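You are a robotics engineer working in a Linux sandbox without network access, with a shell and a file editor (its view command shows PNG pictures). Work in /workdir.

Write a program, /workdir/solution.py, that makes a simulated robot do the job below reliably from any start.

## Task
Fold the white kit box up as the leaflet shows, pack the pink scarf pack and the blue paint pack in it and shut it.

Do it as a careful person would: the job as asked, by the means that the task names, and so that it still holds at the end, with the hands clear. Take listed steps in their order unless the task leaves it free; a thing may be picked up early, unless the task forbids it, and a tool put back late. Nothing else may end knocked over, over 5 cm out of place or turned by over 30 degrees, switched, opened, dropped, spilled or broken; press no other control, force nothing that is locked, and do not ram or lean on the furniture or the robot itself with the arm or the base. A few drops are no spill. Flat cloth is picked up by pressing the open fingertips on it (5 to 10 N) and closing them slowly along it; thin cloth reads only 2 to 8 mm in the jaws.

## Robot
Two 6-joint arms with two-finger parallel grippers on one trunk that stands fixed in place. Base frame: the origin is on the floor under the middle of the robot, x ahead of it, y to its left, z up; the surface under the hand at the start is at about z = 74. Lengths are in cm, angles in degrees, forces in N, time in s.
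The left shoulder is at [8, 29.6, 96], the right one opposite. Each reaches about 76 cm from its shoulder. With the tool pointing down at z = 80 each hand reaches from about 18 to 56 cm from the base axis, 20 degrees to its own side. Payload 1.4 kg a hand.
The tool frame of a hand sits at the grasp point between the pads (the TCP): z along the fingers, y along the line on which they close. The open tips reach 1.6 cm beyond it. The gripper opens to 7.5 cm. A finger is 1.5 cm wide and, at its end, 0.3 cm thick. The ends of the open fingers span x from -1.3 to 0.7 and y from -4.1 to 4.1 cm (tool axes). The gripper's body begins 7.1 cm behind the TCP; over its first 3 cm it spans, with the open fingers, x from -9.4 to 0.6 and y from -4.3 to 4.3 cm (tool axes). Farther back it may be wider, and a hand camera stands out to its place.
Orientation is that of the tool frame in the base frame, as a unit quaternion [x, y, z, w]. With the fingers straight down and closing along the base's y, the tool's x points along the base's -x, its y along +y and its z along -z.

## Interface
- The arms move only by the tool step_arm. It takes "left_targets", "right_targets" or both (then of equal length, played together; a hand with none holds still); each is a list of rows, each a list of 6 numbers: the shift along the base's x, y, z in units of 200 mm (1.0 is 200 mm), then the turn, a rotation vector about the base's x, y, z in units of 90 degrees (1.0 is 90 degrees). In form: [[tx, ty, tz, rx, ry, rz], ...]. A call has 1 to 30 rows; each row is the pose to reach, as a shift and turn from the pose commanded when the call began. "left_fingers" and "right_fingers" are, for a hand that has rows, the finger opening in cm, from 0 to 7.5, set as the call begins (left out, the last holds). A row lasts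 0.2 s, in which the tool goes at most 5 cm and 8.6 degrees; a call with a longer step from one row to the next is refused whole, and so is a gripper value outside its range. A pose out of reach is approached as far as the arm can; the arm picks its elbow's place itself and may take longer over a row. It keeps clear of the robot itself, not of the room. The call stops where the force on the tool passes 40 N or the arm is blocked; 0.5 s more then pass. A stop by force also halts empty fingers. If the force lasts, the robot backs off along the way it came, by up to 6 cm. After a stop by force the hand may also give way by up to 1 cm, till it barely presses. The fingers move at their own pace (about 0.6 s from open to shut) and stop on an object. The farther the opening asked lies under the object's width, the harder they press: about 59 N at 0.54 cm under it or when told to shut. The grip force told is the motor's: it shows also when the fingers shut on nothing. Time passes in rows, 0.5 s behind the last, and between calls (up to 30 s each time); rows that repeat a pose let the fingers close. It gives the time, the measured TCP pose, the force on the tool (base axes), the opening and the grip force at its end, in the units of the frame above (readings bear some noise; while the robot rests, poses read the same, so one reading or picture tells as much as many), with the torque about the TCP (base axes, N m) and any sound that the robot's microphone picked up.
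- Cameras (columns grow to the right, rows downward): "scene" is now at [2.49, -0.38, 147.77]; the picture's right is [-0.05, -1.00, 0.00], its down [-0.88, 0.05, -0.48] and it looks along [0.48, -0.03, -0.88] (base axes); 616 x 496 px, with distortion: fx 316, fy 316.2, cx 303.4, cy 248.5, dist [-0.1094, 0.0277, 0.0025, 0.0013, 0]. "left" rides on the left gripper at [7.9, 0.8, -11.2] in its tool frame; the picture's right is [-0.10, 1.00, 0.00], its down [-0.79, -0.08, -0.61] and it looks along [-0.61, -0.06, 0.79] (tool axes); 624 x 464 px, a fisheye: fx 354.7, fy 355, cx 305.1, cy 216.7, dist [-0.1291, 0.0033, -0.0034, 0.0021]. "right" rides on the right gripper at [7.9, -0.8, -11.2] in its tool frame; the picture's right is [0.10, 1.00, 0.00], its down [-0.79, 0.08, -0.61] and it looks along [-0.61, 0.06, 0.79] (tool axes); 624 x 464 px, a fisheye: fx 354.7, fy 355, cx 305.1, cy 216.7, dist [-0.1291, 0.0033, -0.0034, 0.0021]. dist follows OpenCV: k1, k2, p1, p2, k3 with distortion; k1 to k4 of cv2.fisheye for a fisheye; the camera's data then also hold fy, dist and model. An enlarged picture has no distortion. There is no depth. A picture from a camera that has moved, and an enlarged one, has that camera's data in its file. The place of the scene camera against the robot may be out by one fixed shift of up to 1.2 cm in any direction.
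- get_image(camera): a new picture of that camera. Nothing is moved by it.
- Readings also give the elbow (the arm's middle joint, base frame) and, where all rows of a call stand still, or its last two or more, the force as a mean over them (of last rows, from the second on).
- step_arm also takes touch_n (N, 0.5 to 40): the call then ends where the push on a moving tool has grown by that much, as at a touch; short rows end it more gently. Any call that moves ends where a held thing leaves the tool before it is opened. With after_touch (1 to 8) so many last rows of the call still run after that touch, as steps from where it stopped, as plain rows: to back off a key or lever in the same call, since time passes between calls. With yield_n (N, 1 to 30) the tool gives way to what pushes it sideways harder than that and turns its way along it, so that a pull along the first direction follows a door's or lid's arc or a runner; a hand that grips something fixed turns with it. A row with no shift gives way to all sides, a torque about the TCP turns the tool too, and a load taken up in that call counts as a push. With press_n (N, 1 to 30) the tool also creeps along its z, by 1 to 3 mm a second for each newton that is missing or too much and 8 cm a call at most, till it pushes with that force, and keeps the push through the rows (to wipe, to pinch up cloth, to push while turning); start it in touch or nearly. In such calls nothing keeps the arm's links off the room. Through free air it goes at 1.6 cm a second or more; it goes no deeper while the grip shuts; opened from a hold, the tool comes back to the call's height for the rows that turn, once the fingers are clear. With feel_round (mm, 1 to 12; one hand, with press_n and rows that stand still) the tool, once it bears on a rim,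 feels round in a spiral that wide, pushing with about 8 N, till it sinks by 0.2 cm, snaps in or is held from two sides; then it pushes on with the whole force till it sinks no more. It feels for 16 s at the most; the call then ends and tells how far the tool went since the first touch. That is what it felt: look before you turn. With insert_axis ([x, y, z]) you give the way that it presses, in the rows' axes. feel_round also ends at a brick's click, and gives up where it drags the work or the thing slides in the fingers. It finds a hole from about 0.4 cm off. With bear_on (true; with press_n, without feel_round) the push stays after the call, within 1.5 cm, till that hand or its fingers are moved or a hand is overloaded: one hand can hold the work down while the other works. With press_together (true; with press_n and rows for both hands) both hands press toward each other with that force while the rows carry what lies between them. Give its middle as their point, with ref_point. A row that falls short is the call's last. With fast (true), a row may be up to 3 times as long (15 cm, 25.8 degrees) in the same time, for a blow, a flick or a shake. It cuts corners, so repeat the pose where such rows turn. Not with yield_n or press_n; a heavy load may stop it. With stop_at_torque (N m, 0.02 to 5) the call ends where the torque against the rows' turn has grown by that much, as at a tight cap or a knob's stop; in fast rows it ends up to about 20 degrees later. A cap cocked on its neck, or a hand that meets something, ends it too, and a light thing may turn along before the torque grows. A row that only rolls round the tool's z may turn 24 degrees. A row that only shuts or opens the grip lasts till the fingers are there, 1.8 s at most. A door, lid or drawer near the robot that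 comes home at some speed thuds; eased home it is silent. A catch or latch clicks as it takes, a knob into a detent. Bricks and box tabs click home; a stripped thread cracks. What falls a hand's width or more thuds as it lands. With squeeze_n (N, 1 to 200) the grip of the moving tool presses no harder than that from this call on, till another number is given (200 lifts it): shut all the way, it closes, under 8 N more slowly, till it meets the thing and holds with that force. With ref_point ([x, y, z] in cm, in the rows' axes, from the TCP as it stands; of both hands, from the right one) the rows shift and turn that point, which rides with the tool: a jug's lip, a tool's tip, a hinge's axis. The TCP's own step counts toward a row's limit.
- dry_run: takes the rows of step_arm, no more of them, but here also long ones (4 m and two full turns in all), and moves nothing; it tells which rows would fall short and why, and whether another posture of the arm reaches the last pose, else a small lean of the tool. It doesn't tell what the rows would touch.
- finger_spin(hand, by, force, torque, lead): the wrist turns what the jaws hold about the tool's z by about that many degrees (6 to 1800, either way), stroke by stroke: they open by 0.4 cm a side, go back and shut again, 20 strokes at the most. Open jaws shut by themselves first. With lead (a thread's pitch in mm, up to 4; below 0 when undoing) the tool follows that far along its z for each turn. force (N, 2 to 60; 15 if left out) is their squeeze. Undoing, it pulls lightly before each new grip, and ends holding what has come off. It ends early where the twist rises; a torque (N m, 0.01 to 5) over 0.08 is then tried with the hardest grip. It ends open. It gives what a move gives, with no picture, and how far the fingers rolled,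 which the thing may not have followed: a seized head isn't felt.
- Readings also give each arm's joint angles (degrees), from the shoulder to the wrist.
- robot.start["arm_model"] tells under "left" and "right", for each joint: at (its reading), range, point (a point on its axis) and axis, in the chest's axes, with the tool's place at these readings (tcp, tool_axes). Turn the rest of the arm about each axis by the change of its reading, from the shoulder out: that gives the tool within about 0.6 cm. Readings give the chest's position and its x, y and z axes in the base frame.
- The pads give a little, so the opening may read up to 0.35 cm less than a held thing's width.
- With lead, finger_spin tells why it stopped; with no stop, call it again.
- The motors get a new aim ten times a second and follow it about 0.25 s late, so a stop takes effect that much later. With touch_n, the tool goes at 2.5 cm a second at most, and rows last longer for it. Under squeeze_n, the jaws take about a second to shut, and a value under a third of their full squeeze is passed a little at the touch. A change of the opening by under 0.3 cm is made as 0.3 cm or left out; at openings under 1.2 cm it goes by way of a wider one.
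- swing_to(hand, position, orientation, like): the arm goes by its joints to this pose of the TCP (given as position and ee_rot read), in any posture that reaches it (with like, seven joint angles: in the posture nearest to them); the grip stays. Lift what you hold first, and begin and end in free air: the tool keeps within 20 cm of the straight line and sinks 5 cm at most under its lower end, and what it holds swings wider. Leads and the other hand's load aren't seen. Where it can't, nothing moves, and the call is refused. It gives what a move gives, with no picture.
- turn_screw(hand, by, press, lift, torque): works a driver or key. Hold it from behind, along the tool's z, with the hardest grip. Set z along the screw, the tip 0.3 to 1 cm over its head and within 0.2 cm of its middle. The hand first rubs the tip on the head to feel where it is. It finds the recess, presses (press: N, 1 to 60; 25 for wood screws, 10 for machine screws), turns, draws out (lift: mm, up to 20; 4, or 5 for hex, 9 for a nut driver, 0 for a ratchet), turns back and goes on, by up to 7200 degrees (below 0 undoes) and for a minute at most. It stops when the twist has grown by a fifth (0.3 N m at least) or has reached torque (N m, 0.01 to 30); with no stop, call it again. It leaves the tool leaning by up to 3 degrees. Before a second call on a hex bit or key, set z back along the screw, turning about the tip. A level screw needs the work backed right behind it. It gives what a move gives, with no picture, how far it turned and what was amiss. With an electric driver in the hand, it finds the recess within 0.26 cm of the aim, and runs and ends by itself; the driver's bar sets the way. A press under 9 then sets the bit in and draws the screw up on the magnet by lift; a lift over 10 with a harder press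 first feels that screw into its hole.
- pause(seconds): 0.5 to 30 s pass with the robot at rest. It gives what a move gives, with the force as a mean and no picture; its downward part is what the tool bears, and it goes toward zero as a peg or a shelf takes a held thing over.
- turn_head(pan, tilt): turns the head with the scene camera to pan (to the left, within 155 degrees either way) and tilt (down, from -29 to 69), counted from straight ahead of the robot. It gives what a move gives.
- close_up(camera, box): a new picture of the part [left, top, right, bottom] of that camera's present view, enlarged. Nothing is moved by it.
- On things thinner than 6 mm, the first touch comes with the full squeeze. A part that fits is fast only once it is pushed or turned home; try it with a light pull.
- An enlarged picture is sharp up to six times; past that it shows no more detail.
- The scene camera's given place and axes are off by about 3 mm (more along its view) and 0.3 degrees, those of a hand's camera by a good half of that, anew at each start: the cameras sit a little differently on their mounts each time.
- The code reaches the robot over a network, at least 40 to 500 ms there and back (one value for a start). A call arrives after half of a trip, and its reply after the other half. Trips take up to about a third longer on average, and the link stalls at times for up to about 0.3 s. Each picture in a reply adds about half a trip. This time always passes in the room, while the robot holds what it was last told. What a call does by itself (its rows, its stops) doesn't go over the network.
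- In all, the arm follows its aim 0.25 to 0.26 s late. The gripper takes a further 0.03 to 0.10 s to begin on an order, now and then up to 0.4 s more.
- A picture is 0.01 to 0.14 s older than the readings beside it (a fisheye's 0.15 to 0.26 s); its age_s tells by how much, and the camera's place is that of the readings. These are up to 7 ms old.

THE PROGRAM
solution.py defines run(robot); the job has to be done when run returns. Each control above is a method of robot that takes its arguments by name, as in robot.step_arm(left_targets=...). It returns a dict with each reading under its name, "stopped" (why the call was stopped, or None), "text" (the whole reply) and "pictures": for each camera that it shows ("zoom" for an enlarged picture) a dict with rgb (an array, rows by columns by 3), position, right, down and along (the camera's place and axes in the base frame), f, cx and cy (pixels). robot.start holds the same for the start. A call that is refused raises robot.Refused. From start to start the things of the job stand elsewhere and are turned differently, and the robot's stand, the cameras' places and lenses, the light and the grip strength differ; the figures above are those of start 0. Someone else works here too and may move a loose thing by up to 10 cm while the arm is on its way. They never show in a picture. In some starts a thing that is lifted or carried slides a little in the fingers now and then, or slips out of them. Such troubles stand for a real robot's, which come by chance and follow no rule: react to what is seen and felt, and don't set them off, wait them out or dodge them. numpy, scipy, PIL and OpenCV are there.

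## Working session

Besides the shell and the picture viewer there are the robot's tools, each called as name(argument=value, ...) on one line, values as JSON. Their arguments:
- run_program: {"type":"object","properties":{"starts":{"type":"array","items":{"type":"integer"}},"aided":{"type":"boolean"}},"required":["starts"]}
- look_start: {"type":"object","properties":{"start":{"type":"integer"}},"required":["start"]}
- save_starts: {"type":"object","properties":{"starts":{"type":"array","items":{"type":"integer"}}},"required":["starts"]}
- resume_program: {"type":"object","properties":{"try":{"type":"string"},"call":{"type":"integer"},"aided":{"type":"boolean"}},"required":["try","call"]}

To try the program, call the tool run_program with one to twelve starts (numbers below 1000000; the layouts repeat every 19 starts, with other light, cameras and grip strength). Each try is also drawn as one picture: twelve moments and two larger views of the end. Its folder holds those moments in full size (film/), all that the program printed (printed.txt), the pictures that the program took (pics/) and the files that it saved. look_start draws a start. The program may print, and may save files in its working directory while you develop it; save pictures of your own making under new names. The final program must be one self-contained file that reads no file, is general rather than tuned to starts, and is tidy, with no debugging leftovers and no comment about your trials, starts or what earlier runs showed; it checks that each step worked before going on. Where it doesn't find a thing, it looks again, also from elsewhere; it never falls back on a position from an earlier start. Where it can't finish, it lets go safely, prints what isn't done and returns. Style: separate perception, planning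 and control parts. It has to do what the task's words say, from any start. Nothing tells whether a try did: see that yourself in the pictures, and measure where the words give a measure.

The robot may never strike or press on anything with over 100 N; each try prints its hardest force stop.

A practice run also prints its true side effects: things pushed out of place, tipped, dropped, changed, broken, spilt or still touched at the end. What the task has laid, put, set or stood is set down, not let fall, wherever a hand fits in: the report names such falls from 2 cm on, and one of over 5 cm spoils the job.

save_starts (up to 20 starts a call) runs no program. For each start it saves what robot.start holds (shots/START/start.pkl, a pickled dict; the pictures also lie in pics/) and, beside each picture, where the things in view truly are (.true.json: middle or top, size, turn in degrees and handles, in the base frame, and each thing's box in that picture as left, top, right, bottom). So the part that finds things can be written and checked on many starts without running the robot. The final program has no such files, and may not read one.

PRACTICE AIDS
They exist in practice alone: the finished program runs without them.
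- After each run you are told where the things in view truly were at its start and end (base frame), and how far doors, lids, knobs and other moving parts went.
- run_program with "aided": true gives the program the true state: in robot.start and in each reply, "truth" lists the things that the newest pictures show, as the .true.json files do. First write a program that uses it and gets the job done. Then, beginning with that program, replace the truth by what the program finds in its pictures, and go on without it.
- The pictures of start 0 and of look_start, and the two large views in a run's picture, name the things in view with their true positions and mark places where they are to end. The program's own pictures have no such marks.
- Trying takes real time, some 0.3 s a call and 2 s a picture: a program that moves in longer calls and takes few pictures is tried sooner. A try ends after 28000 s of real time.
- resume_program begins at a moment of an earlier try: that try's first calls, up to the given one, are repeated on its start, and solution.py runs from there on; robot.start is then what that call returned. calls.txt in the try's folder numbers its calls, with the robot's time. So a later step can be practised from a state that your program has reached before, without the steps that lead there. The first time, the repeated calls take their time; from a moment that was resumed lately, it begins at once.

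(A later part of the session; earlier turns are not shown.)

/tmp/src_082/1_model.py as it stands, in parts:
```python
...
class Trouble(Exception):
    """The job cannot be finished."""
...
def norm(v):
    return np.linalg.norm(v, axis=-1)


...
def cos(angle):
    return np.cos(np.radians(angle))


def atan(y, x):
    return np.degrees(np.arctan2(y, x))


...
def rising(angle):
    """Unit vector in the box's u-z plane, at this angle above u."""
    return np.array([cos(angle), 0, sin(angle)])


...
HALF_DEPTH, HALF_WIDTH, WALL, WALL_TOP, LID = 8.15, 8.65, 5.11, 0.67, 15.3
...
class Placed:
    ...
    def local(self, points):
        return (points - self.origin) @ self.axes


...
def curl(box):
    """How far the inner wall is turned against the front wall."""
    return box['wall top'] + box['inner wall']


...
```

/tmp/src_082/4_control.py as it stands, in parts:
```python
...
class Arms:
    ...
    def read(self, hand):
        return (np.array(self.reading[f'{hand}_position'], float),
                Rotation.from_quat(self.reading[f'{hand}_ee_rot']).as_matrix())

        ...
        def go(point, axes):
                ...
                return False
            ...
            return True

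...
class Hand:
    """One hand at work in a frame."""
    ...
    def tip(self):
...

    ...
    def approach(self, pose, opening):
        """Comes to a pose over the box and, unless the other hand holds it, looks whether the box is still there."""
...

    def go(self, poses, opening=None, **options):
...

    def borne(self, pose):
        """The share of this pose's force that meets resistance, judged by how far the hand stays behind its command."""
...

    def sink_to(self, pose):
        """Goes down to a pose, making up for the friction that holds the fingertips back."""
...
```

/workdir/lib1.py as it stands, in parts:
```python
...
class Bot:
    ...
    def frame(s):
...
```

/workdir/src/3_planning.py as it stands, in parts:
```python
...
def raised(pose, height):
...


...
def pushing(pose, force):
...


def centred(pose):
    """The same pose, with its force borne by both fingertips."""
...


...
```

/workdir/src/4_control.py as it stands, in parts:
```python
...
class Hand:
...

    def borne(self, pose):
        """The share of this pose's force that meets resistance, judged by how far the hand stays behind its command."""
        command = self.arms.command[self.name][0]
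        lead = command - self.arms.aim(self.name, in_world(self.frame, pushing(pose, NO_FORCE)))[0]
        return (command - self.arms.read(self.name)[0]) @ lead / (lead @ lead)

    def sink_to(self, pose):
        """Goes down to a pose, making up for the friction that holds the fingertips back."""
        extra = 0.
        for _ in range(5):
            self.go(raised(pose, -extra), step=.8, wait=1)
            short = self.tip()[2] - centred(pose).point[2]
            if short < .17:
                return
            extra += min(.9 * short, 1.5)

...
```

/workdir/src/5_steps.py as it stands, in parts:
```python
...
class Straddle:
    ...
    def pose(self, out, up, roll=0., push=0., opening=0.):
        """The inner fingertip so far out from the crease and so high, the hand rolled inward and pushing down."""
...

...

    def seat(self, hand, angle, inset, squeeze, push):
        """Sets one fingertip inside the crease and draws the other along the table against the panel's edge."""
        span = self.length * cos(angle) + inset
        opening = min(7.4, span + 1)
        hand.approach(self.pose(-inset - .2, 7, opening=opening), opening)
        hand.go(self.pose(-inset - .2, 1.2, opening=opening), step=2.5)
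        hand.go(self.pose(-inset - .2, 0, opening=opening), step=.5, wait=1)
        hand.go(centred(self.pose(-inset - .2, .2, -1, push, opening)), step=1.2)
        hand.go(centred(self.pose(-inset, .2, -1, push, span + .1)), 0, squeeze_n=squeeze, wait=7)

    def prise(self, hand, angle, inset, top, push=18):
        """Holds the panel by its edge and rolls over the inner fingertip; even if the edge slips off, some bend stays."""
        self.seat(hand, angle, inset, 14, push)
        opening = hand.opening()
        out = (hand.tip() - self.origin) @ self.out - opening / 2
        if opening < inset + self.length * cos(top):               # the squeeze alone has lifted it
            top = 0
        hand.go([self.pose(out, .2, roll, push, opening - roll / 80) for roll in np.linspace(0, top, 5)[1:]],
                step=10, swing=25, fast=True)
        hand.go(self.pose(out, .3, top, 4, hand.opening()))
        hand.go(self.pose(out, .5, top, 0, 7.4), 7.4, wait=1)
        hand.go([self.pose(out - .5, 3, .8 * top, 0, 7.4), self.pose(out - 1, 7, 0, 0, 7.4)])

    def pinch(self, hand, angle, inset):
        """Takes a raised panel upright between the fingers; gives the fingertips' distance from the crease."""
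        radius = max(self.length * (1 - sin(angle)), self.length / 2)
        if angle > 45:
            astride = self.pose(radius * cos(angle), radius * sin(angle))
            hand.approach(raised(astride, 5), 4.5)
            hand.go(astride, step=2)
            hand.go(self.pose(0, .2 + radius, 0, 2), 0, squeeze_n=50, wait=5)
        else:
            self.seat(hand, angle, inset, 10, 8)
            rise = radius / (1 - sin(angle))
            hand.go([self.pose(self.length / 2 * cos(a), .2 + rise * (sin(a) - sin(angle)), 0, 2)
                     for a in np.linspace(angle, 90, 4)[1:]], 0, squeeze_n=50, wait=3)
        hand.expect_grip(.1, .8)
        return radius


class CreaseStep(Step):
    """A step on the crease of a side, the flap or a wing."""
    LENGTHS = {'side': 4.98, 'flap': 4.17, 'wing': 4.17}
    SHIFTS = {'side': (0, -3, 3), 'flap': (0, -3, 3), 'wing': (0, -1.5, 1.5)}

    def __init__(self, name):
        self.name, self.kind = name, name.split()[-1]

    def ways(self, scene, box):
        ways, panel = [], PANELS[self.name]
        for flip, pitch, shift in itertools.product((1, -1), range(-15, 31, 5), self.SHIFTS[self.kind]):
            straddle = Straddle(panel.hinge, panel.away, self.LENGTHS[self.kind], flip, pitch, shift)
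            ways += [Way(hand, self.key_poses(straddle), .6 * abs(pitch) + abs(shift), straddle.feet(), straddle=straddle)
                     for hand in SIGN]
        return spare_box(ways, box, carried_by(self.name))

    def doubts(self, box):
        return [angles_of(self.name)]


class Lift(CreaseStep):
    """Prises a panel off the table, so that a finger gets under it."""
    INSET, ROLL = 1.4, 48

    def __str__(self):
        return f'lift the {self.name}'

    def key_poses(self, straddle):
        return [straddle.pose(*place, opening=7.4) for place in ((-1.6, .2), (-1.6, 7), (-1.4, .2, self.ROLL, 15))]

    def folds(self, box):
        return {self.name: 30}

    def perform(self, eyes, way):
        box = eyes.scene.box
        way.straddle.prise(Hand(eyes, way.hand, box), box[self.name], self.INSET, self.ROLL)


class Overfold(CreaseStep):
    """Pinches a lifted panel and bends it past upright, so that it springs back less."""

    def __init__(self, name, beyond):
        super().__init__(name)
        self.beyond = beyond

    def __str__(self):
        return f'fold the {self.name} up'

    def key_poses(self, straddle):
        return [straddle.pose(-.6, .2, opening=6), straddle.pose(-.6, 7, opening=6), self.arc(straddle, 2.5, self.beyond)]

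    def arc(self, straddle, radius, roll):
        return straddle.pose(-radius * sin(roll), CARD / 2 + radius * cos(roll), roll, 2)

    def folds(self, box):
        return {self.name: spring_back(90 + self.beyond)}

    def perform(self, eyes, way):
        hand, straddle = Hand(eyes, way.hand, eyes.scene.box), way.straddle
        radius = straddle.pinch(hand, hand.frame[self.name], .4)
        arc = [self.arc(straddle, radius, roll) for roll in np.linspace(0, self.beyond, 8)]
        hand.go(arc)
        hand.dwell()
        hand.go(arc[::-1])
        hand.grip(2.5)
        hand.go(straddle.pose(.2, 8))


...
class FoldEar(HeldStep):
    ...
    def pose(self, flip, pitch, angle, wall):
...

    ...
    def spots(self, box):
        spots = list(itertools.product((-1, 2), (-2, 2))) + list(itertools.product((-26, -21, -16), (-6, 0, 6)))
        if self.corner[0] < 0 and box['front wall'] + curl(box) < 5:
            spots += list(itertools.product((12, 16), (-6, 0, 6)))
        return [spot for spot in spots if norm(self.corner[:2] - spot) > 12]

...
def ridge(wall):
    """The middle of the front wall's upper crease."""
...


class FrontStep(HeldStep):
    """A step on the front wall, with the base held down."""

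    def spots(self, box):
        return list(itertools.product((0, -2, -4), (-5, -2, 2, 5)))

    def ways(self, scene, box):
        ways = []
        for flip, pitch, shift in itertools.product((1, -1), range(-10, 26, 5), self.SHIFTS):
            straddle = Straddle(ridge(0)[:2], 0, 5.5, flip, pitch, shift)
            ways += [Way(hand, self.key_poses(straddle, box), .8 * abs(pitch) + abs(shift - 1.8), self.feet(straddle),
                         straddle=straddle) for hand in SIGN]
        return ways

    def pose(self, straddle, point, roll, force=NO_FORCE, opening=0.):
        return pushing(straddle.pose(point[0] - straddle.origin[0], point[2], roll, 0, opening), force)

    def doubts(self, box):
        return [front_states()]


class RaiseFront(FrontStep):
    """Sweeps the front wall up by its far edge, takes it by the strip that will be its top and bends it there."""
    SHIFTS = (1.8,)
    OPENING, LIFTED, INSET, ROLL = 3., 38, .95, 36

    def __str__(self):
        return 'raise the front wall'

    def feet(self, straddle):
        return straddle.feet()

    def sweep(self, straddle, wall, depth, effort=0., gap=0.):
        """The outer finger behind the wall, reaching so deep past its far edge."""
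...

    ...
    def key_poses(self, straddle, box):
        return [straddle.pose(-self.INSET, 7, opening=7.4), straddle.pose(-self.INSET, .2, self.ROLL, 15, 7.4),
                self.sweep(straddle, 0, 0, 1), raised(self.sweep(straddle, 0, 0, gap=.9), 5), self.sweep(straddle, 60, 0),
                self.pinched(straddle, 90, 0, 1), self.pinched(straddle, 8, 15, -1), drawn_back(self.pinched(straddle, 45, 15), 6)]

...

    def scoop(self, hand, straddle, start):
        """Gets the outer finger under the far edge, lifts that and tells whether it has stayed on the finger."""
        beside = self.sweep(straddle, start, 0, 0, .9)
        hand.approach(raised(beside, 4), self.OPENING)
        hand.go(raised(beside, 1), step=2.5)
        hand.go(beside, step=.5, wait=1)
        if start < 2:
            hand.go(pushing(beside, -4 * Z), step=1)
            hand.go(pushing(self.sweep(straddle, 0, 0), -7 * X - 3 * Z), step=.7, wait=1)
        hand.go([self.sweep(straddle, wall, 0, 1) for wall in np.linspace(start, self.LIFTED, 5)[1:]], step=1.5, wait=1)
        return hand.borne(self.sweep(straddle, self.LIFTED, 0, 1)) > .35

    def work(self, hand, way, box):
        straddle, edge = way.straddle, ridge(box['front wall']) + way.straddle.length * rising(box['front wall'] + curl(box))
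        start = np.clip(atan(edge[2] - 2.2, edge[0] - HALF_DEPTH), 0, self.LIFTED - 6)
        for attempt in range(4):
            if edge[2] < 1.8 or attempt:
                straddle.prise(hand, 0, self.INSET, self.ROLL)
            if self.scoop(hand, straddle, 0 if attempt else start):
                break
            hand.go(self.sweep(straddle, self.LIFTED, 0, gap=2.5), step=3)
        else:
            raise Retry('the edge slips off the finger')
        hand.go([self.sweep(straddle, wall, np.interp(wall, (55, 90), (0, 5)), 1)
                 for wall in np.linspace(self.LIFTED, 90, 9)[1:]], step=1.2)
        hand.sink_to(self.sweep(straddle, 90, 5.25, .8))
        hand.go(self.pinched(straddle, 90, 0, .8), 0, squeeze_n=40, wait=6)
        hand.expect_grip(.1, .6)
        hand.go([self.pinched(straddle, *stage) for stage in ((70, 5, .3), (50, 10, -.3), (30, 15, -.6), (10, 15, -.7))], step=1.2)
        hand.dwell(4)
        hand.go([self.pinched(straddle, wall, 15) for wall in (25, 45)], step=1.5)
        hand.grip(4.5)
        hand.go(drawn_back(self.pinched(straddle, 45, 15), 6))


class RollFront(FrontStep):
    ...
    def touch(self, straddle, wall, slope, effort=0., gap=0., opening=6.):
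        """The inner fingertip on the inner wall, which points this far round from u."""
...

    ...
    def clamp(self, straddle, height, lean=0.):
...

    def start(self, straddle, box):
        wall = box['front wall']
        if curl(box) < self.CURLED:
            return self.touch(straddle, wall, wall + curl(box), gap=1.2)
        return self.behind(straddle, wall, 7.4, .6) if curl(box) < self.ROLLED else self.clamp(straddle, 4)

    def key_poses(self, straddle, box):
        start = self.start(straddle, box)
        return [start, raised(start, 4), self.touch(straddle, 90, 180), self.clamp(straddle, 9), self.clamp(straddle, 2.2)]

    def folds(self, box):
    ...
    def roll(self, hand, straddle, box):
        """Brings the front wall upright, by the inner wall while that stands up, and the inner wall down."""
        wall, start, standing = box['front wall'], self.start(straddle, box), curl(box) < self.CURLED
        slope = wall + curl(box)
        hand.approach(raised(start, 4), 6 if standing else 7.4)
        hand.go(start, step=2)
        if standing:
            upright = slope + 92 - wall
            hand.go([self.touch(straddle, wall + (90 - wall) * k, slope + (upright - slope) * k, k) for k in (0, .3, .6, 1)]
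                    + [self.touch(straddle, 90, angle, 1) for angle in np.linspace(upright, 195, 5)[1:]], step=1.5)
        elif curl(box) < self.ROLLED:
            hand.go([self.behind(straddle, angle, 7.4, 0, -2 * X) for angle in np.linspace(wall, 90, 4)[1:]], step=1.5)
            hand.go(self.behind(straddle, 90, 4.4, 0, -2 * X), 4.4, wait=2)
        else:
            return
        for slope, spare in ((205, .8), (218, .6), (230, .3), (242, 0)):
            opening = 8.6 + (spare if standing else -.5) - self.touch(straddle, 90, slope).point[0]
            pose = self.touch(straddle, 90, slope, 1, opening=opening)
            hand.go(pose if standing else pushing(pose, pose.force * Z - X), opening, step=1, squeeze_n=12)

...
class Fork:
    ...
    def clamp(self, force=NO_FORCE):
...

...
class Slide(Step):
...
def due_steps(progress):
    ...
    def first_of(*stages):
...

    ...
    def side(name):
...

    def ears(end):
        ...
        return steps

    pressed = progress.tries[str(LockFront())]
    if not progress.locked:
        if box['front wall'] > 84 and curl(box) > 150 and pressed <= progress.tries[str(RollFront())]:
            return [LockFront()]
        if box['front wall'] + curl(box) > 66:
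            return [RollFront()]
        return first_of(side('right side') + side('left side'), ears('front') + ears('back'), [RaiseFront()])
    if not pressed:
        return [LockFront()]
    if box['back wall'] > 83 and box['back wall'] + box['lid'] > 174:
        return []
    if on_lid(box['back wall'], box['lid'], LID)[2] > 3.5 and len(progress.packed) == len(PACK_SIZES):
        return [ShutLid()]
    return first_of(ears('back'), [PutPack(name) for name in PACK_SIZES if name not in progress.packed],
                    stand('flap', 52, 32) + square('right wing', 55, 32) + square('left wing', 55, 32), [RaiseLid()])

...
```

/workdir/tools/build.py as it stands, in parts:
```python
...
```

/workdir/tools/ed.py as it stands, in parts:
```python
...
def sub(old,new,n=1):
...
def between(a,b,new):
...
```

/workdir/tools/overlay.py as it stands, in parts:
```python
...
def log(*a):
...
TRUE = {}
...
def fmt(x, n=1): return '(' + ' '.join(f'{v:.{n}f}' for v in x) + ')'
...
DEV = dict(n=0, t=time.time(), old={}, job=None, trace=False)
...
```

```bash
cd /workdir && cat > /tmp/e.py <<'EOF'
exec(open('tools/ed.py').read())
sub("def seat(self, hand, angle, inset, squeeze, push):","def seat(self, hand, angle, inset, squeeze, push, least=0.):")
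sub("span + .1)), 0, squeeze_n=squeeze, wait=7)","span + .1)), least, squeeze_n=squeeze, wait=7)")
sub("self.seat(hand, angle, inset, 14, push)","self.seat(hand, angle, inset, 14, push, inset + self.length * cos(top + 12))")
between("    def scoop(self, hand, straddle, start):","        hand.sink_to(self.sweep(straddle, 90, 5.25, .8))",'''    def scoop(self, hand, straddle, box):
        """Gets the outer finger under the far edge and sweeps the wall upright with it."""
        edge = ridge(box['front wall']) + straddle.length * rising(box['front wall'] + curl(box)) - HALF_DEPTH * X
        start, depth = np.clip(atan(edge[2] - 2.2, edge[0]), 0, 32), max(WALL + straddle.length - norm(edge) - .4, 0)
        if edge[2] < 1.8:
            straddle.prise(hand, 0, self.INSET, self.ROLL)
        beside = self.sweep(straddle, start, 0, 0, .9)
        hand.approach(raised(beside, 4), self.OPENING)
        hand.go(raised(beside, 1), step=2.5)
        hand.go(beside, step=.5, wait=1)
        if start < 2:
            hand.go(pushing(beside, -4 * Z), step=1)
            hand.go(pushing(self.sweep(straddle, 0, 0), -7 * X - 3 * Z), step=.7, wait=1)
        hand.go([self.sweep(straddle, wall, np.interp(wall, (55, 90), (depth, 5)), 1)
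                 for wall in np.linspace(start, 90, 13)[1:]], step=1.3)

    def work(self, hand, way, box):
        straddle = way.straddle
        self.scoop(hand, straddle, box)
''')
sub("OPENING, LIFTED, INSET, ROLL = 3., 38, .95, 36","OPENING, INSET, ROLL = 3., .95, 33")
between("    def borne(self, pose):","    def sink_to(","")
sub("""        if curl(box) < self.CURLED:
            return self.touch(straddle, wall, wall + curl(box), gap=1.2)
""","""        if self.standing(box):
            return self.touch(straddle, wall, wall + curl(box), gap=1.2)
""")
sub("""    def start(self, straddle, box):
""","""    def standing(self, box):
        return curl(box) < self.CURLED or box['front wall'] + curl(box) < 115

    def above(self, straddle, box):
        \"\"\"The pose from which the hand comes down, outside an inner wall that overhangs.\"\"\"
        start = self.start(straddle, box)
        return start._replace(point=start.point + 4 * rising(min(box['front wall'] + curl(box) - 10, 90)))

    def start(self, straddle, box):
""")
sub("""        start = self.start(straddle, box)
        return [start, raised(start, 4), self.touch(straddle, 90, 180), self.clamp(straddle, 9), self.clamp(straddle, 2.2)]
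""","""        return [self.start(straddle, box), self.above(straddle, box), self.touch(straddle, 90, 180),
                self.clamp(straddle, 9), self.clamp(straddle, 2.2)]
""")
sub("""        wall, start, standing = box['front wall'], self.start(straddle, box), curl(box) < self.CURLED
        slope = wall + curl(box)
        hand.approach(raised(start, 4), 6 if standing else 7.4)
        hand.go(start, step=2)
""","""        wall, slope, standing = box['front wall'], box['front wall'] + curl(box), self.standing(box)
        hand.approach(self.above(straddle, box), 6 if standing else 7.4)
        hand.go(self.start(straddle, box), step=2)
""")
EOF
python3 /tmp/e.py && python3 tools/build.py dev resume=083_start1:349 tail=10 stop=pack
```

```text
(no output)
```

resume_program(try="083_start1", call=349, aided=true)

```text
start 1: the program ran to its end; ended at 879 s after 134 calls; force stops 0; side effects: none; picture: runs/089_start1/film.png
truly, at the start (base frame, cm): white kit box middle [34.0, -1.7, 74.1], turned 152.0 degrees; pink scarf pack middle [58.5, 13.2, 75.0], turned 55.0 degrees; white kit box inside top [34.0, -1.9, 74.3], turned 152.0 degrees; blue paint pack middle [66.4, -2.8, 74.9], turned -13.0 degrees; white kit box back wall middle [29.0, -11.2, 74.1], turned to -0.0 degrees (shut 90.0, open 0.0); white kit box left back ear middle [38.9, -16.4, 74.1], turned to 0.0 degrees (shut 90.0, open 0.0); white kit box lid middle [24.1, -20.1, 74.1], turned to 0.0 degrees (shut 90.0, open 0.0); white kit box left lid wing middle [32.9, -25.2, 74.1], turned to 0.0 degrees (shut 90.0, open 0.0); white kit box right back ear middle [19.1, -5.8, 74.1], turned to 0.0 degrees (shut 90.0, open 0.0); white kit box left side middle [43.9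, -7.0, 74.1], turned to 0.0 degrees (shut 90.0, open 0.0); white kit box right lid wing middle [15.0, -15.6, 74.1], turned to 0.0 degrees (shut 90.0, open 0.0); kit box leaflet middle [51.0, -28.3, 87.3], turned -131.0 degrees; white kit box right side middle [24.2, 3.6, 74.1], turned to 0.0 degrees (shut 90.0, open 0.0); white kit box lid flap middle [19.5, -28.7, 74.1], turned to 0.0 degrees (shut 90.0, open 0.0); white kit box front wall middle [39.1, 7.7, 74.1], turned to -0.0 degrees (shut 90.0, open 0.0); white kit box left front ear middle [49.0, 2.5, 74.1], turned to -0.0 degrees (shut 90.0, open 0.0)
truly, at the end (base frame, cm): white kit box middle [36.1, 4.2, 74.1], turned 157.0 degrees; pink scarf pack middle [58.5, 13.2, 75.0], turned 55.0 degrees; white kit box inside top [36.0, 4.1, 74.3], turned 157.0 degrees; blue paint pack middle [66.4, -2.8, 74.9], turned -13.0 degrees; white kit box lid flap middle [24.4, -24.1, 74.2], turned to 0.1 degrees (shut 90.0, open 0.0); kit box leaflet middle [51.0, -28.3, 87.3], turned -131.0 degrees; white kit box left lid wing middle [37.4, -19.3, 74.2], turned to 0.3 degrees (shut 90.0, open 0.0); white kit box lid middle [28.1, -15.1, 74.2], turned to -0.0 degrees (shut 90.0, open 0.0); white kit box right front ear middle [33.8, 13.7, 76.8], turned to 89.6 degrees (shut 90.0, open 0.0); white kit box wall top middle [39.1, 11.5, 79.3], turned to 85.8 degrees (shut 90.0, open 0.0); white kit box front wall middle [39.2, 11.8, 76.7], turned to 89.5 degrees (shut 90.0, open 0.0); white kit box right lid wing middle [18.6, -11.5, 74.2], turned to 0.6 degrees (shut 90.0, open 0.0); white kit box inner wall middle [39.0, 11.1, 76.8], turned to 93.4 degrees (shut 90.0, open 0.0); white kit box right side middle [28.1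, 7.6, 76.7], turned to 89.0 degrees (shut 90.0, open 0.0); white kit box left back ear middle [38.4, -5.4, 76.7], turned to 86.0 degrees (shut 90.0, open 0.0); white kit box back wall middle [32.0, -5.7, 74.2], turned to 0.0 degrees (shut 90.0, open 0.0)
truly, parts that move: white kit box back wall turns from 90 (shut) to 0 (open) degrees: -0 at the start, -0.6 to 0.1 on the way, 0 at the end; white kit box left back ear turns from 90 (shut) to 0 (open) degrees: 0 at the start, 0 to 86.2 on the way, 86 at the end; white kit box lid turns from 90 (shut) to 0 (open) degrees: 0 at the start, -0.1 to 0.4 on the way, -0 at the end; white kit box left lid wing turns from 90 (shut) to 0 (open) degrees: 0 at the start, 0 to 0.3 on the way, 0.3 at the end; white kit box right back ear turns from 90 (shut) to 0 (open) degrees: 0 at the start, 0 to 88.6 on the way, 88.4 at the end; white kit box left side turns from 90 (shut) to 0 (open) degrees: 0 at the start, 0 to 92 on the way, 89 at the end; white kit box right lid wing turns from 90 (shut) to 0 (open) degrees: 0 at the start, 0 to 0.7 on the way, 0.6 at the end; white kit box right side turns from 90 (shut) to 0 (open) degrees: 0 at the start, 0 to 91.2 on the way, 89 at the end
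 lift the
```

```bash
cd /workdir && python3 tools/lg.py 089; python3 tools/lg.py 089 t 350 | sed -n 5,40p
```

```text
== 089_start1
=> @(36 4 67) RS=87 RFE=88 RBE=89 LS=83 LFE=88 LBE=86
350 raise front wall L e13 c0 f1 p0 | hold (-4 2) e21 c12 !! the left fingers read 0.00 cm => LS=87
381 raise front wall L e13 c6 f1 p0 | hold (-4 2) e21 c11 !! the left fingers read 0.00 cm =>
412 raise front wall L e14 c12 f1 p15 | hold (-4 -2) e30 c13 => FW=37 WT=47/37 IW=4/10
446 roll front wall over L e23 c0 f1 p0 | hold (-4 -2) e28 c12  heard: click, click => FW=90 WT=90/81 IW=90/98
470 press front wall's tabs home L e20 c0 => WT=63/86 IW=62/93 !! dev stop. Not done: pack the pink scarf pack, pack the blue paint pac
 [355] l (11.9 2.0 7.2)(19.3 2.0 7.1) F (0 -0 1) box (0.7 -0.0 0.1) -0 
 [356] l (11.9 1.9 1.4)(19.3 1.8 1.4) F (1 1 2) box (0.7 -0.0 0.1) -0 
 [357] l (11.9 1.9 0.3)(19.3 1.9 0.3) F (-1 -1 0) box (0.7 -0.0 0.1) -0 
 [358] l (11.9 1.9 -0.1)(19.2 1.9 -0.3) F (1 5 16) box (0.7 -0.0 0.1) -0 
 [359] l (11.9 1.9 -0.0)(18.5 1.9 -0.3) F (2 -2 16) box (0.7 -0.0 0.1) -0 
 [360] l (11.8 2.7 0.3)(16.0 2.9 2.7) F (4 8 20) box (0.7 -0.0 0.1) -0 LFE=93 LS=92 RFE=91
 [361] l (11.5 2.2 0.7)(15.7 2.2 3.2) F (2 6 4) box (0.7 -0.0 0.1) -0 LS=89 RFE=94
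 [362] l (11.8 2.4 0.6)(18.0 2.3 4.7) F (-0 -0 1) box (0.7 -0.0 0.1) -0 LS=92 RFE=97 RS=89
 [363] l (10.7 2.0 6.9)(18.1 2.1 6.8) F (-0 3 -1) box (0.7 -0.0 0.1) -0 LFE=88 LS=87 RFE=89 RS=87
 [364] l (15.8 1.9 6.0)(20.3 1.8 3.7) F (4 -8 -2) box (0.7 -0.0 0.1) -0 
 [365] l (16.5 1.9 2.8)(19.6 1.8 1.2) F (0 -1 1) box (0.7 -0.0 0.1) -0 
 [366] l (16.8 2.0 1.5)(19.4 2.0 0.2) F (-1 1 1) box (0.7 -0.0 0.1) -0 
 [367] l (17.0 1.7 1.2)(19.6 1.7 -0.1) F (2 -4 1) box (0.7 -0.0 0.1) -0 
 [368] l (15.7 1.8 1.4)(18.3 1.8 0.0) F (7 -2 1) box (0.7 -0.0 0.1) -0 
 [369] l (2.6 1.7 6.3)(5.5 1.7 6.0) F (0 -3 -0) box (0.6 -0.1 0.1) -0 
 [370] l (2.9 1.7 6.0)(5.8 1.7 5.8) F (-0 1 1) box (0.6 -0.1 0.1) -0 
 [371] l (2.9 1.7 5.6)(5.8 1.7 5.4) F (-0 1 0) box (0.6 -0.1 0.1) -0 
 [372] l (5.7 1.9 5.5)w0.00 F (1 2 -1) box (0.6 -0.1 0.1) -0 
 PRINT raise the front wall: the left fingers read 0.00 cm; looking again
 [373] l (5.6 2.1 5.4)w0.00 F (1 4 1) box (0.6 -0.1 0.1) -0 
 [374] l (5.4 2.5 6.7)w0.00 F (-0 0 -2) box (0.6 -0.1 0.1) -0 
 [375] l (5.3 2.7 11.5)w0.00 F (0 -1 -1) box (0.6 -0.1 0.1) -0 
 [376] l (28.6 20.2 22.6)w0.00 F (1 -2 0) box (0.6 -0.1 0.1) -0 
 [377] r (-3.9 1.8 0.3)w0.00 F (-3 2 1) box (0.6 -0.1 0.1) -0 
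 [378] r (-4.0 1.8 2.0)w0.00 F (-7 1 1) box (0.6 -0.1 0.1) -0 
 [379] r (-4.0 1.7 9.8)w0.00 F (0 0 -2) box (0.6 -0.1 0.1) -0 
 [380] r (-41.4 -9.1 22.6)w0.00 F (0 -5 2) box (0.6 -0.1 0.1) -0 
[381] 26s =: at (35.9 3.7 67.3) err (-0.3 -0.6 0.3) LS=89/87
```

```bash
cd /workdir && cat > /tmp/x_prise.py <<'EOF'

def work(self, hand, way, box):
    s = way.straddle; DEV['trace'] = False
    variants = dict(A=(14, 18, 0, .95, 1), B=(14, 18, 6, .95, 1), C=(24, 18, 11, .95, 1), D=(24, 18, 11, .95, 0), E=(14, 18, 6, 1.5, 1))
    top = 22
    for rep in range(4):
        for name, (sq, push, ff, inset, fast) in variants.items():
            try:
                span = s.length + inset; opening = 7.4
                hand.go(s.pose(-inset - .2, 1.2, opening=opening), opening, step=2.5)
                hand.go(s.pose(-inset - .2, 0, opening=opening), step=.5, wait=1)
                hand.go(centred(s.pose(-inset - .2, .2, -1, push, opening)), step=1.2)
                F = -push * Z - ff * s.out
                hand.go(centred(s.pose(-inset, .2, -1, push, span + .1)), span - 1.6, squeeze_n=sq, wait=7)
                opening = hand.opening(); out = (hand.tip() - s.origin) @ s.out - opening / 2
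                if ff: hand.go(pushing(centred(s.pose(out, .2, -1, push, opening)), F), step=1.5)
                o2 = hand.opening(); out2 = (hand.tip() - s.origin) @ s.out - o2 / 2
                hand.go([pushing(s.pose(out, .2, roll, push, opening - roll / 80), F) for roll in np.linspace(0, top, 4)[1:]],
                        **(dict(step=10, swing=25, fast=True) if fast else dict(step=2, swing=4)))
                a = [TRUE[n]['now'] for n in ('wall top', 'inner wall')]; o3 = hand.opening()
                hand.go(pushing(s.pose(out, .2, top, push, opening - top / 80), F), wait=3)
                b = [TRUE[n]['now'] for n in ('wall top', 'inner wall')]
                log(name, f'o {opening:.2f} {o2:.2f} {o3:.2f} {hand.opening():.2f} out {out:.2f} {out2:.2f}', fmt(a, 0), fmt(b, 0), DEV['n'] - TRUE['inner wall']['call'], fmt(hand.tip()))
                hand.go(s.pose(out, .3, top, 4, hand.opening()))
                hand.go(s.pose(out, .5, top, 0, 7.4), 7.4, wait=1)
                hand.go([s.pose(out - .3, 1.5, .5 * top, 0, 7.4), s.pose(-inset - .2, 2, 0, 0, 7.4)])
                log('    rest', fmt([TRUE[n]['now'] for n in ('wall top', 'inner wall')], 1), fmt(box.local(np.array(TRUE['white kit box']['centre']))))
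            except Retry as e: log(name, 'retry', e)
    raise Trouble('test')
def work0(self, hand, way, box):
    hand.approach(way.straddle.pose(-1.1, 7, opening=7.4), 7.4); work(self, hand, way, box)
RaiseFront.work = work0
EOF
python3 tools/build.py dev resume=083_start1:349 tail=10 extra=/tmp/x_prise.py
```

```text
(no output)
```

resume_program(try="083_start1", call=349, aided=true)

```text
start 1: the program ran to its end; ended at 960 s after 210 calls; force stops 0; side effects: none; picture: runs/090_start1/film.png
truly, at the start (base frame, cm): white kit box middle [34.0, -1.7, 74.1], turned 152.0 degrees; pink scarf pack middle [58.5, 13.2, 75.0], turned 55.0 degrees; white kit box inside top [34.0, -1.9, 74.3], turned 152.0 degrees; blue paint pack middle [66.4, -2.8, 74.9], turned -13.0 degrees; white kit box back wall middle [29.0, -11.2, 74.1], turned to -0.0 degrees (shut 90.0, open 0.0); white kit box left back ear middle [38.9, -16.4, 74.1], turned to 0.0 degrees (shut 90.0, open 0.0); white kit box lid middle [24.1, -20.1, 74.1], turned to 0.0 degrees (shut 90.0, open 0.0); white kit box left lid wing middle [32.9, -25.2, 74.1], turned to 0.0 degrees (shut 90.0, open 0.0); white kit box right back ear middle [19.1, -5.8, 74.1], turned to 0.0 degrees (shut 90.0, open 0.0); white kit box left side middle [43.9, -7.0, 74.1], turned to 0.0 degrees (shut 90.0, open 0.0); white kit box right lid wing middle [15.0, -15.6, 74.1], turned to 0.0 degrees (shut 90.0, open 0.0); kit box leaflet middle [51.0, -28.3, 87.3], turned -131.0 degrees; white kit box right side middle [24.2, 3.6, 74.1], turned to 0.0 degrees (shut 90.0, open 0.0); white kit box lid flap middle [19.5, -28.7, 74.1], turned to 0.0 degrees (shut 90.0, open 0.0); white kit box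 front wall middle [39.1, 7.7, 74.1], turned to -0.0 degrees (shut 90.0, open 0.0); white kit box left front ear middle [49.0, 2.5, 74.1], turned to -0.0 degrees (shut 90.0, open 0.0)
truly, at the end (base frame, cm): white kit box middle [36.1, 4.1, 74.1], turned 157.0 degrees; pink scarf pack middle [58.5, 13.2, 75.0], turned 55.0 degrees; white kit box inside top [36.0, 3.9, 74.3], turned 157.0 degrees; blue paint pack middle [66.4, -2.8, 74.9], turned -13.0 degrees; white kit box lid flap middle [24.2, -24.2, 74.2], turned to 0.1 degrees (shut 90.0, open 0.0); kit box leaflet middle [51.0, -28.3, 87.3], turned -131.0 degrees; white kit box left lid wing middle [37.3, -19.5, 74.2], turned to 0.2 degrees (shut 90.0, open 0.0); white kit box lid middle [28.0, -15.2, 74.1], turned to -0.0 degrees (shut 90.0, open 0.0); white kit box right front ear middle [33.8, 13.6, 76.8], turned to 88.1 degrees (shut 90.0, open 0.0); white kit box inner wall middle [42.5, 19.2, 74.6], turned to -0.1 degrees (shut 90.0, open 0.0); white kit box wall top middle [41.4, 16.6, 74.2], turned to 8.3 degrees (shut 90.0, open 0.0); white kit box front wall middle [40.3, 14.0, 74.2], turned to 0.0 degrees (shut 90.0, open 0.0); white kit box right lid wing middle [18.5, -11.6, 74.2], turned to 0.5 degrees (shut 90.0, open 0.0); white kit box right side middle [28.0, 7.5, 76.7], turned to 87.1 degrees (shut 90.0, open 0.0); white kit box left back ear middle [38.5, -5.6, 76.8], turned to 85.9 degrees (shut 90.0, open 0.0); white kit box back wall middle [32.0, -5.8, 74.1], turned to 0.0 degrees (shut 90.0, open 0.0)
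truly, parts that move: white kit box back wall turns from 90 (shut) to 0 (open) degrees: -0 at the start, -0.6 to 0.1 on the way, 0 at the end; white kit box left back ear turns from 90 (shut) to 0 (open) degrees: 0 at the start, 0 to 86.2 on the way, 85.9 at the end; white kit box lid turns from 90 (shut) to 0 (open) degrees: 0 at the start, -0.1 to 0.4 on the way, -0 at the end; white kit box left lid wing turns from 90 (shut) to 0 (open) degrees: 0 at the start, 0 to 0.3 on the way, 0.2 at the end; white kit box right back ear turns from 90 (shut) to 0 (open) degrees: 0 at the start, 0 to 88.6 on the way, 88.3 at the end; white kit box left side turns from 90 (shut) to 0 (open) degrees: 0 at the start, 0 to 87.4 on the way, 87.1 at the end; white kit box right lid wing turns from 90 (shut) to 0 (open) degrees: 0 at the start, 0 to 0.7 on the way, 0.5 at the end; white kit box right side turns from 90 (shut) to 0 (open) degrees: 0 at the start, 0 to 87.4 on the way, 87.1 at the end
e flap up,
```

```bash
cd /workdir && grep -v '^      ' runs/090*/log.txt | cut -c1-130 | awk '/^    rest/{printf " %s", $0; next}{printf "\n%s", $0}'
```

```text
[350] 1s prepared: at (35.9 3.8 67.4) err (-0.3 -0.6 0.4) WT=3/1 L=3/0 RS=88/87 RFE=89/88 RBE=90/89 LS=85/83 LFE=88/88 LBE=87/86
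   leaflet (43.2 -22.2 -42.0) ([51.0, -28.3, 87.3], -131.0)
   pink scarf pack (58.1 12.6 53.1) ([58.5, 13.2, 75.0], 55.0)
   blue paint pack (66.1 -3.4 167.7) ([66.4, -2.8, 74.9], -13.0)
[350] 1s > raise the front wall left e13 c0 flip=1 pitch=0 at=(13.3 1.8) | hold (-4 2) e21 c12
A o 6.55 6.55 5.10 5.10 out -1.27 -1.27 (14 15) (14 15) 0 (15.5 1.9 1.0)     rest (1.3 -0.9) (0.7 -0.0 0.1)
B o 6.58 6.55 6.18 5.13 out -1.27 -1.53 (16 14) (14 14) 0 (15.3 1.8 1.0)     rest (1.9 -1.0) (0.7 -0.0 0.1)
C o 5.22 5.19 5.13 5.13 out -0.07 -0.38 (12 14) (12 15) 0 (15.2 1.8 0.9)     rest (2.2 -1.3) (0.6 -0.1 0.1)
D o 5.25 5.08 5.02 5.02 out -0.10 -0.31 (12 14) (12 14) 0 (15.2 1.8 0.9)     rest (2.1 -1.1) (0.6 -0.1 0.1)
E o 6.73 6.70 5.89 5.57 out -1.57 -1.82 (17 14) (17 13) 0 (14.9 1.8 1.0)     rest (2.9 -0.8) (0.6 -0.1 0.1)
A o 6.58 6.58 5.83 5.05 out -1.40 -1.40 (18 13) (15 14) 0 (15.4 1.8 1.0)     rest (3.9 -0.8) (0.6 -0.1 0.1)
B o 6.21 6.21 5.22 5.10 out -1.09 -1.36 (18 13) (18 13) 0 (15.2 1.8 1.0)     rest (4.5 -0.9) (0.6 -0.1 0.1)
C o 5.28 5.16 5.10 5.10 out -0.28 -0.50 (16 14) (16 14) 0 (15.0 1.8 0.9)     rest (5.4 -0.2) (0.5 -0.1 0.1)
D o 5.05 5.05 5.02 5.02 out -0.02 -0.39 (16 14) (16 14) 0 (15.1 1.8 0.9)     rest (4.7 -1.0) (0.5 -0.0 0.1)
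E o 6.73 6.70 5.86 5.51 out -1.62 -1.89 (21 14) (20 13) 0 (14.9 1.8 1.1)     rest (5.9 -0.4) (0.5 -0.0 0.1)
A o 6.18 6.18 5.16 5.16 out -1.11 -1.11 (20 13) (20 13) 0 (15.3 1.8 1.0)     rest (5.8 -1.1) (0.5 -0.0 0.1)
B o 6.29 6.29 5.65 5.16 out -1.22 -1.51 (21 13) (20 12) 0 (15.1 1.8 1.0)     rest (6.0 -1.0) (0.5 -0.0 0.1)
C o 5.16 5.13 5.10 5.10 out -0.19 -0.53 (18 13) (18 13) 0 (15.0 1.7 0.9)     rest (6.6 -0.5) (0.5 -0.0 0.1)
D o 5.10 5.10 5.05 5.05 out -0.17 -0.55 (18 14) (18 14) 0 (15.0 1.7 0.9)     rest (6.2 -0.4) (0.4 -0.0 0.1)
E o 6.64 6.61 5.80 5.63 out -1.61 -1.90 (22 13) (22 13) 0 (14.7 1.8 1.1)     rest (7.5 -0.2) (0.4 -0.0 0.1)
A o 6.06 6.06 5.16 5.16 out -1.07 -1.07 (22 13) (22 13) 0 (15.2 1.7 1.0)     rest (7.1 -1.0) (0.4 -0.0 0.1)
B o 6.18 6.18 5.16 5.05 out -1.18 -1.49 (22 12) (21 12) 0 (15.0 1.8 1.0)     rest (7.4 -0.7) (0.4 -0.0 0.1)
C o 5.10 5.08 5.05 5.05 out -0.17 -0.56 (19 13) (19 13) 0 (14.9 1.7 0.9)     rest (7.0 -0.2) (0.4 -0.0 0.1)
D o 5.08 5.08 5.02 5.02 out -0.15 -0.58 (19 13) (19 13) 0 (14.9 1.7 0.9)     rest (6.4 0.2) (0.4 -0.0 0.1)
E o 6.44 6.44 5.68 5.60 out -1.49 -1.78 (23 13) (23 12) 0 (14.7 1.7 1.1)     rest (8.3 -0.1) (0.4 -0.0 0.1)
   PRINT Stopped: test. Not done: raise the front wall, roll the front wall over, press the front wall's tabs home, pack the pink 
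```

```bash
cd /workdir && for n in 71 83 129 141 153; do python3 tools/lg.py 083_start0 t $n | sed -n '5,8p' | sed 's/box ([^)]*)//'; echo; done; for n in 69 81 93; do python3 tools/lg.py 083_start1 t $n | sed -n '5,8p'| sed 's/box ([^)]*)//'; echo; done
```

```text
 [76] r (-0.0 6.8 -0.2)(-0.0 14.3 -0.5) F (2 1 16)  0 
 [77] r (-0.0 7.1 -0.2)(-0.0 13.7 -0.5) F (0 1 16)  0 
 [78] r (-0.0 6.9 -0.1)(-0.1 10.5 3.5) F (-0 1 17)  0 RS=3
 [79] r (-0.2 7.5 0.4)(-0.2 9.3 2.3) F (4 -1 0)  0 

 [88] r (-0.1 6.9 -0.2)(-0.1 14.3 -0.5) F (1 2 16)  0 
 [89] r (-0.1 7.6 -0.2)(-0.1 13.6 -0.4) F (-1 2 16)  0 
 [90] r (-0.1 7.8 -0.1)(-0.1 11.2 3.4) F (-2 3 17)  0 RS=29
 [91] r (-0.2 8.1 0.4)(-0.2 10.0 2.3) F (5 0 -1)  0 RS=24

 [134] r (-0.0 -14.3 -0.3)(-0.0 -7.1 -0.2) F (3 -2 17)  0 
 [135] r (-0.1 -13.7 -0.4)(-0.1 -7.2 -0.1) F (-0 -2 16)  0 
 [136] r (0.0 -8.3 0.7)(0.1 -7.4 -0.1) F (-3 -1 13)  0 LS=5
 [137] r (-0.1 -7.5 0.3)w0.00 F (-3 -1 2)  0 

 [146] r (0.1 -14.4 -0.3)(0.0 -7.0 -0.1) F (-0 -1 15)  0 
 [147] r (-0.0 -13.6 -0.4)(0.0 -7.3 -0.2) F (-0 -1 16)  0 
 [148] r (0.0 -9.5 2.0)(0.1 -7.4 -0.1) F (-4 -1 16)  0 LS=8
 [149] r (0.1 -8.2 0.6)w0.32 F (6 2 -2)  0 

 [158] r (0.1 -14.5 -0.3)(0.1 -7.1 -0.2) F (2 -2 17)  1 
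 [159] r (0.1 -13.4 -0.3)(0.1 -8.3 -0.2) F (-1 -1 17)  1 LS=11
 [160] r (0.2 -11.4 3.3)(0.3 -8.2 -0.1) F (-0 -1 16)  1 LS=60
 [161] r (0.1 -11.3 3.8)(0.1 -8.8 1.0) F (-2 -2 4)  1 LS=62

 [74] r (0.1 -14.3 -0.5)(0.1 -6.8 -0.2) F (2 -2 16)  0 
 [75] r (0.1 -13.7 -0.5)(0.1 -7.0 -0.2) F (1 -0 17)  0 
 [76] r (0.0 -9.9 3.1)(0.0 -6.9 -0.1) F (1 0 18)  0 LS=6
 [77] r (-0.2 -9.1 2.6)(-0.1 -7.0 0.4) F (1 -1 3)  0 

 [86] r (0.1 -14.2 -0.5)(0.1 -6.8 -0.2) F (2 -1 16)  0 
 [87] r (0.1 -13.7 -0.5)(0.1 -7.0 -0.2) F (3 -3 16)  0 
 [88] r (0.0 -9.5 2.5)(0.0 -7.0 -0.0) F (3 0 15)  0 LS=11
 [89] r (-0.0 -8.5 1.8)(-0.0 -7.1 0.4) F (-4 0 2)  0 

 [98] r (0.0 -14.1 -0.5)(0.1 -6.8 -0.2) F (1 -0 16)  0 
 [99] r (0.0 -13.6 -0.4)(0.0 -6.9 -0.2) F (1 -1 16)  0 
 [100] r (-0.0 -8.7 1.1)(0.0 -7.6 0.0) F (-3 3 11)  0 LS=29
 [101] r (-0.0 -6.8 0.4)w0.00 F (-3 -1 4)  0 
```

```bash
cd /workdir && for n in 71 83 129 141 153; do python3 tools/lg.py 083_start0 t $n | sed -n '5,7p' | sed 's/.*box/box/' | tr '\n' '|'; echo; done; for n in 69 81 93; do python3 tools/lg.py 083_start1 t $n | sed -n '5,7p'| sed 's/.*box/box/'| tr '\n' '|'; echo; done; ls runs | tr '\n' ' ' | tail -c 600
```

```text
box (0.4 -0.1 0.1) 0 |box (0.4 0.1 0.1) 0 |box (0.4 0.2 0.1) 0 RS=3|
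box (0.4 -0.0 0.1) 0 |box (0.4 0.1 0.1) 0 |box (0.3 -0.2 0.1) 0 RS=29|
box (0.4 0.0 0.1) 0 |box (0.3 -0.1 0.1) 0 |box (0.4 -0.1 0.1) 0 LS=5|
box (0.4 0.0 0.1) 0 |box (0.4 0.0 0.1) 0 |box (0.4 -0.1 0.1) 0 LS=8|
box (0.4 -0.0 0.1) 1 |box (0.4 0.1 0.1) 1 LS=11|box (0.4 0.1 0.1) 1 LS=60|
box (0.7 0.0 0.1) 0 |box (0.7 -0.2 0.1) 0 |box (0.7 -0.2 0.1) 0 LS=6|
box (0.7 -0.0 0.1) 0 |box (0.7 -0.1 0.1) 0 |box (0.8 -0.2 0.1) 0 LS=11|
box (0.8 -0.0 0.1) 0 |box (0.7 -0.2 0.1) 0 |box (0.6 0.6 0.1) 0 LS=29|
45_start16 046_start16 047_start16 048_start16 049_start16 050_start16 051_start16 052_start16 053_start16 054_start16 055_start16 056_start16 057_start16 058_start16 059_start16 060_start16 061_start16 062_start16 063_start13 063_start16 064_start16 065_start16 066_start13 066_start16 067_start16 068_start16 069_start16 070_start16 071_start16 072_start16 073_start16 074_start16 075_start16 076_start16 077_start16 078_start16 079_start16 080_start16 081_start16 082_start16 083_start0 083_start1 083_start2 083_start3 084_start1 085_start1 086_start1 087_start1 088_start1 089_start1 090_start1 
```

```bash
cd /workdir && cat > /tmp/e.py <<'EOF'
exec(open('tools/ed.py').read())
between("    def prise(self, hand, angle, inset, top, push=18):","    def pinch(self, hand","")
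sub("def seat(self, hand, angle, inset, squeeze, push, least=0.):","def seat(self, hand, angle, inset, squeeze, push, least):")
sub("self.seat(hand, angle, inset, 10, 8)","self.seat(hand, angle, inset, 10, 8, 0)")
between("class CreaseStep(Step):","    def __init__(self, name):",'''class CreaseStep(Step):
    """A step on the crease of a side, the wall top, the flap or a wing."""
    LENGTHS = {'side': 4.98, 'top': 5.5, 'flap': 4.17, 'wing': 4.17}
    SHIFTS = {'side': (0, -3, 3), 'top': (0, -1.5, 1.5), 'flap': (0, -3, 3), 'wing': (0, -1.5, 1.5)}

''')
between("class Lift(CreaseStep):","class Overfold(",'''class Lift(CreaseStep):
    """Prises a panel off the table: holds it by its edge and rolls over the inner fingertip."""
    ROLL, PUSH = 48, 18

    def __init__(self, name):
        super().__init__(name)
        self.inset = min(1.4, 6.45 - self.LENGTHS[self.kind])

    def __str__(self):
        return f'lift the {self.name}'

    def key_poses(self, straddle):
        places = (-self.inset, .2), (-self.inset, 7), (-self.inset, .2, self.ROLL, 15)
        return [straddle.pose(*place, opening=7.4) for place in places]

    def folds(self, box):
        return {self.name: 15 if self.kind == 'top' else 30}

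    def perform(self, eyes, way):
        hand, straddle = Hand(eyes, way.hand, eyes.scene.box), way.straddle
        straddle.seat(hand, hand.frame[self.name], self.inset, 14, self.PUSH, straddle.length - .7)
        opening = hand.opening()
        out = (hand.tip() - straddle.origin) @ straddle.out - opening / 2
        top = 0 if opening < self.inset + straddle.length * cos(self.ROLL) else self.ROLL        # the squeeze alone may lift it
        hand.go([straddle.pose(out, .2, roll, self.PUSH, opening - roll / 80) for roll in np.linspace(0, top, 5)[1:]],
                step=10, swing=25, fast=True)
        hand.go(straddle.pose(out, .3, top, 4, hand.opening()))
        hand.go(straddle.pose(out, .5, top, 0, 7.4), 7.4, wait=1)
        hand.go([straddle.pose(out - .5, 3, .8 * top, 0, 7.4), straddle.pose(out - 1, 7, 0, 0, 7.4)])


''')
sub("OPENING, INSET, ROLL = 3., .95, 33","OPENING = 3.")
sub("""        return [straddle.pose(-self.INSET, 7, opening=7.4), straddle.pose(-self.INSET, .2, self.ROLL, 15, 7.4),
                self.sweep(straddle, 0, 0, 1),""","""        return [self.sweep(straddle, 0, 0, 1),""")
sub("""        edge = ridge(box['front wall']) + straddle.length * rising(box['front wall'] + curl(box)) - HALF_DEPTH * X
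""","""        edge = front_edge(box) - HALF_DEPTH * X
""")
sub("""        if edge[2] < 1.8:
            straddle.prise(hand, 0, self.INSET, self.ROLL)
""","")
sub("""class FrontStep(HeldStep):""","""def front_edge(box):
    \"\"\"The middle of the inner wall's free edge.\"\"\"
    return ridge(box['front wall']) + 5.5 * rising(box['front wall'] + curl(box))


class FrontStep(HeldStep):""")
sub("""        if self.corner[0] < 0 and box['front wall'] + curl(box) < 5:
            spots += list(itertools.product((12, 16), (-6, 0, 6)))
""","""        if self.corner[0] < 0 and box['front wall'] < 5:
            spots += list(itertools.product((11.5, 16) if curl(box) < 5 else (11.5,), (-6, 0, 6)))
""")
sub("""        return first_of(side('right side') + side('left side'), ears('front') + ears('back'), [RaiseFront()])
""","""        lift = [Lift('wall top')] if front_edge(box)[2] < .8 else []
        return first_of(side('right side') + side('left side'), ears('back') + (lift or ears('front')), [RaiseFront()])
""")
EOF
python3 /tmp/e.py; grep -n "def ridge" -A6 src/*.py; grep -n "def front_states" -B12 -A12 src/2*.py
```

```text
src/5_steps.py:319:def ridge(wall):
src/5_steps.py-320-    """The middle of the front wall's upper crease."""
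src/5_steps.py-321-    return np.array([HALF_DEPTH, 0, CARD / 2]) + WALL * rising(wall)
src/5_steps.py-322-
src/5_steps.py-323-
src/5_steps.py-324-def front_edge(box):
src/5_steps.py-325-    """The middle of the inner wall's free edge."""
224-
225-
226-def angles_of(name):
227-    return [{name: angle} for angle in range(-40 if name.endswith('ear') else 0, 125, 2)]
228-
229-
230-def front_angles(walls, curls):
231-    """Sets of angles of the front wall's three creases; the upper one takes most of the curl."""
232-    tops = [(both, min(.9 * both, .2 * both + 38)) for both in curls]
233-    return [{'front wall': wall, 'wall top': top, 'inner wall': both - top} for wall in walls for both, top in tops]
234-
235-
236:def front_states():
237-    """The ways in which the front wall can come to rest: sprung back, or rolled over and wedged."""
238-    return front_angles(range(0, 66, 4), range(0, 126, 5)) + front_angles((74, 82, 90), range(125, 181, 5))
239-
240-
241-def scan_creases(view, box, candidates, margin=0.):
242-    """The box with the best supported of these sets of angles, if that beats its own by the margin."""
243-    panels = sorted({k for name in candidates[0] for k in carried_by(name)})
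244-    boxes = [box] + [box.folded(angles) for angles in candidates]
245-    scores = np.array([edges.agreement(.12) @ np.where(edges.cut, 1, .3)          # each crease is two panels' rim
246-                       for edges in (Edges(view, other, panels) for other in boxes)])
247-    scores[0] += margin
248-    return boxes[scores.argmax()]
```

```bash
cd /workdir && python3 tools/lg.py 083_start3 t 323 | head -30; tail -n 14 runs/083_start3/calls.txt | cut -c1-200; python3 tools/lg.py 083_start0 t 252; grep -v '^      ' runs/083_start2/log.txt | cut -c1-220
```

```text
[323] 343s > crease the left front ear right e30 c4 flip=-1 pitch=0 lead=0 | hold (-16 -6) e10 c21
 [325] l (-15.6 -6.1 8.6)w0.00 F (7 10 2) box (-0.5 -0.4 0.2) -0 
 [327] l (-15.9 -6.2 0.4)w0.00 F (1 2 2) box (-0.5 -0.4 0.2) -0 
 [328] STOP stopped in row 14 (left hand): the arm was blocked; the commanded pose
 [328] l (-16.0 -6.4 0.7)w0.00 F (1 1 1) box (-0.4 -0.3 0.2) -0 
 [329] l (-16.0 -6.4 0.6)w0.00 F (2 4 0) box (-0.4 -0.3 0.2) -0 
 [330] r (-21.6 -10.5 22.4)w0.00 F (1 -0 -0) box (-0.4 -0.3 0.2) -0 
 PRINT crease the left front ear: stopped in row 14 (left hand): the arm was blocked; the commanded pose is now the measured one; looking again
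 [331] l (-16.0 -6.4 0.6)w0.00 F (1 -1 0) box (-0.4 -0.3 0.2) -0 
 [332] l (-15.9 -6.4 2.2)w0.00 F (6 9 1) box (-0.4 -0.3 0.2) -0 
 [333] l (-15.7 -6.7 2.3)w0.00 F (-8 -9 -2) box (-0.4 -0.3 0.2) -0 
 PRINT Stopped: the hands could not be drawn back. Not done: crease the left front ear, raise the front wall, roll the front wall over, press the fron
324 610.3 s step_arm
325 612.5 s step_arm
326 612.6 s close_up
327 614.3 s step_arm
328 618.2 s step_arm
329 619.0 s swing_to
330 619.8 s swing_to
331 620.6 s step_arm
332 621.8 s step_arm
333 622.6 s step_arm
334 623.4 s step_arm
335 624.8 s step_arm
336 629.4 s step_arm
337 632.0 s step_arm
[252] 256s > fold the left front ear in right e9 c12 flip=1 pitch=0 lead=40 | hold (-16 -6) e15 c15
 [255] l (-16.2 -6.3 0.5)w0.00 F (1 5 4) box (0.4 -0.1 0.2) 0 
 [256] !! left hand out of reach, approached as far as the arm can: row 4 (row 4: the arm would meet the robot
 [256] l (-16.1 -6.1 0.4)w0.00 F (1 -2 3) box (0.4 -0.1 0.2) 0 
 [257] l (-16.2 -6.2 0.6)w0.00 F (0 3 -1) box (0.4 -0.1 0.2) 0 
 PRINT fold the left front ear in: out of reach; looking again
 [258] l (-16.2 -6.2 0.6)w0.00 F (-0 0 0) box (0.4 -0.1 0.2) 0 
 [259] l (-16.1 -6.3 2.3)w0.00 F (1 14 1) box (0.4 -0.1 0.2) 0 
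 [260] l (-16.1 -6.3 10.5)w0.00 F (-0 4 -2) box (0.4 -0.1 0.2) 0 
[262] 264s =: at (35.3 -5.5 29.9) err (-0.4 -0.1 -0.1)
   PRINT Stopped: the left arm could not be calibrated. Not done: lift the right side, fold the right side up, crease the right side, lift the left side, fold the left side up, crease the left side, fold the right front 
```

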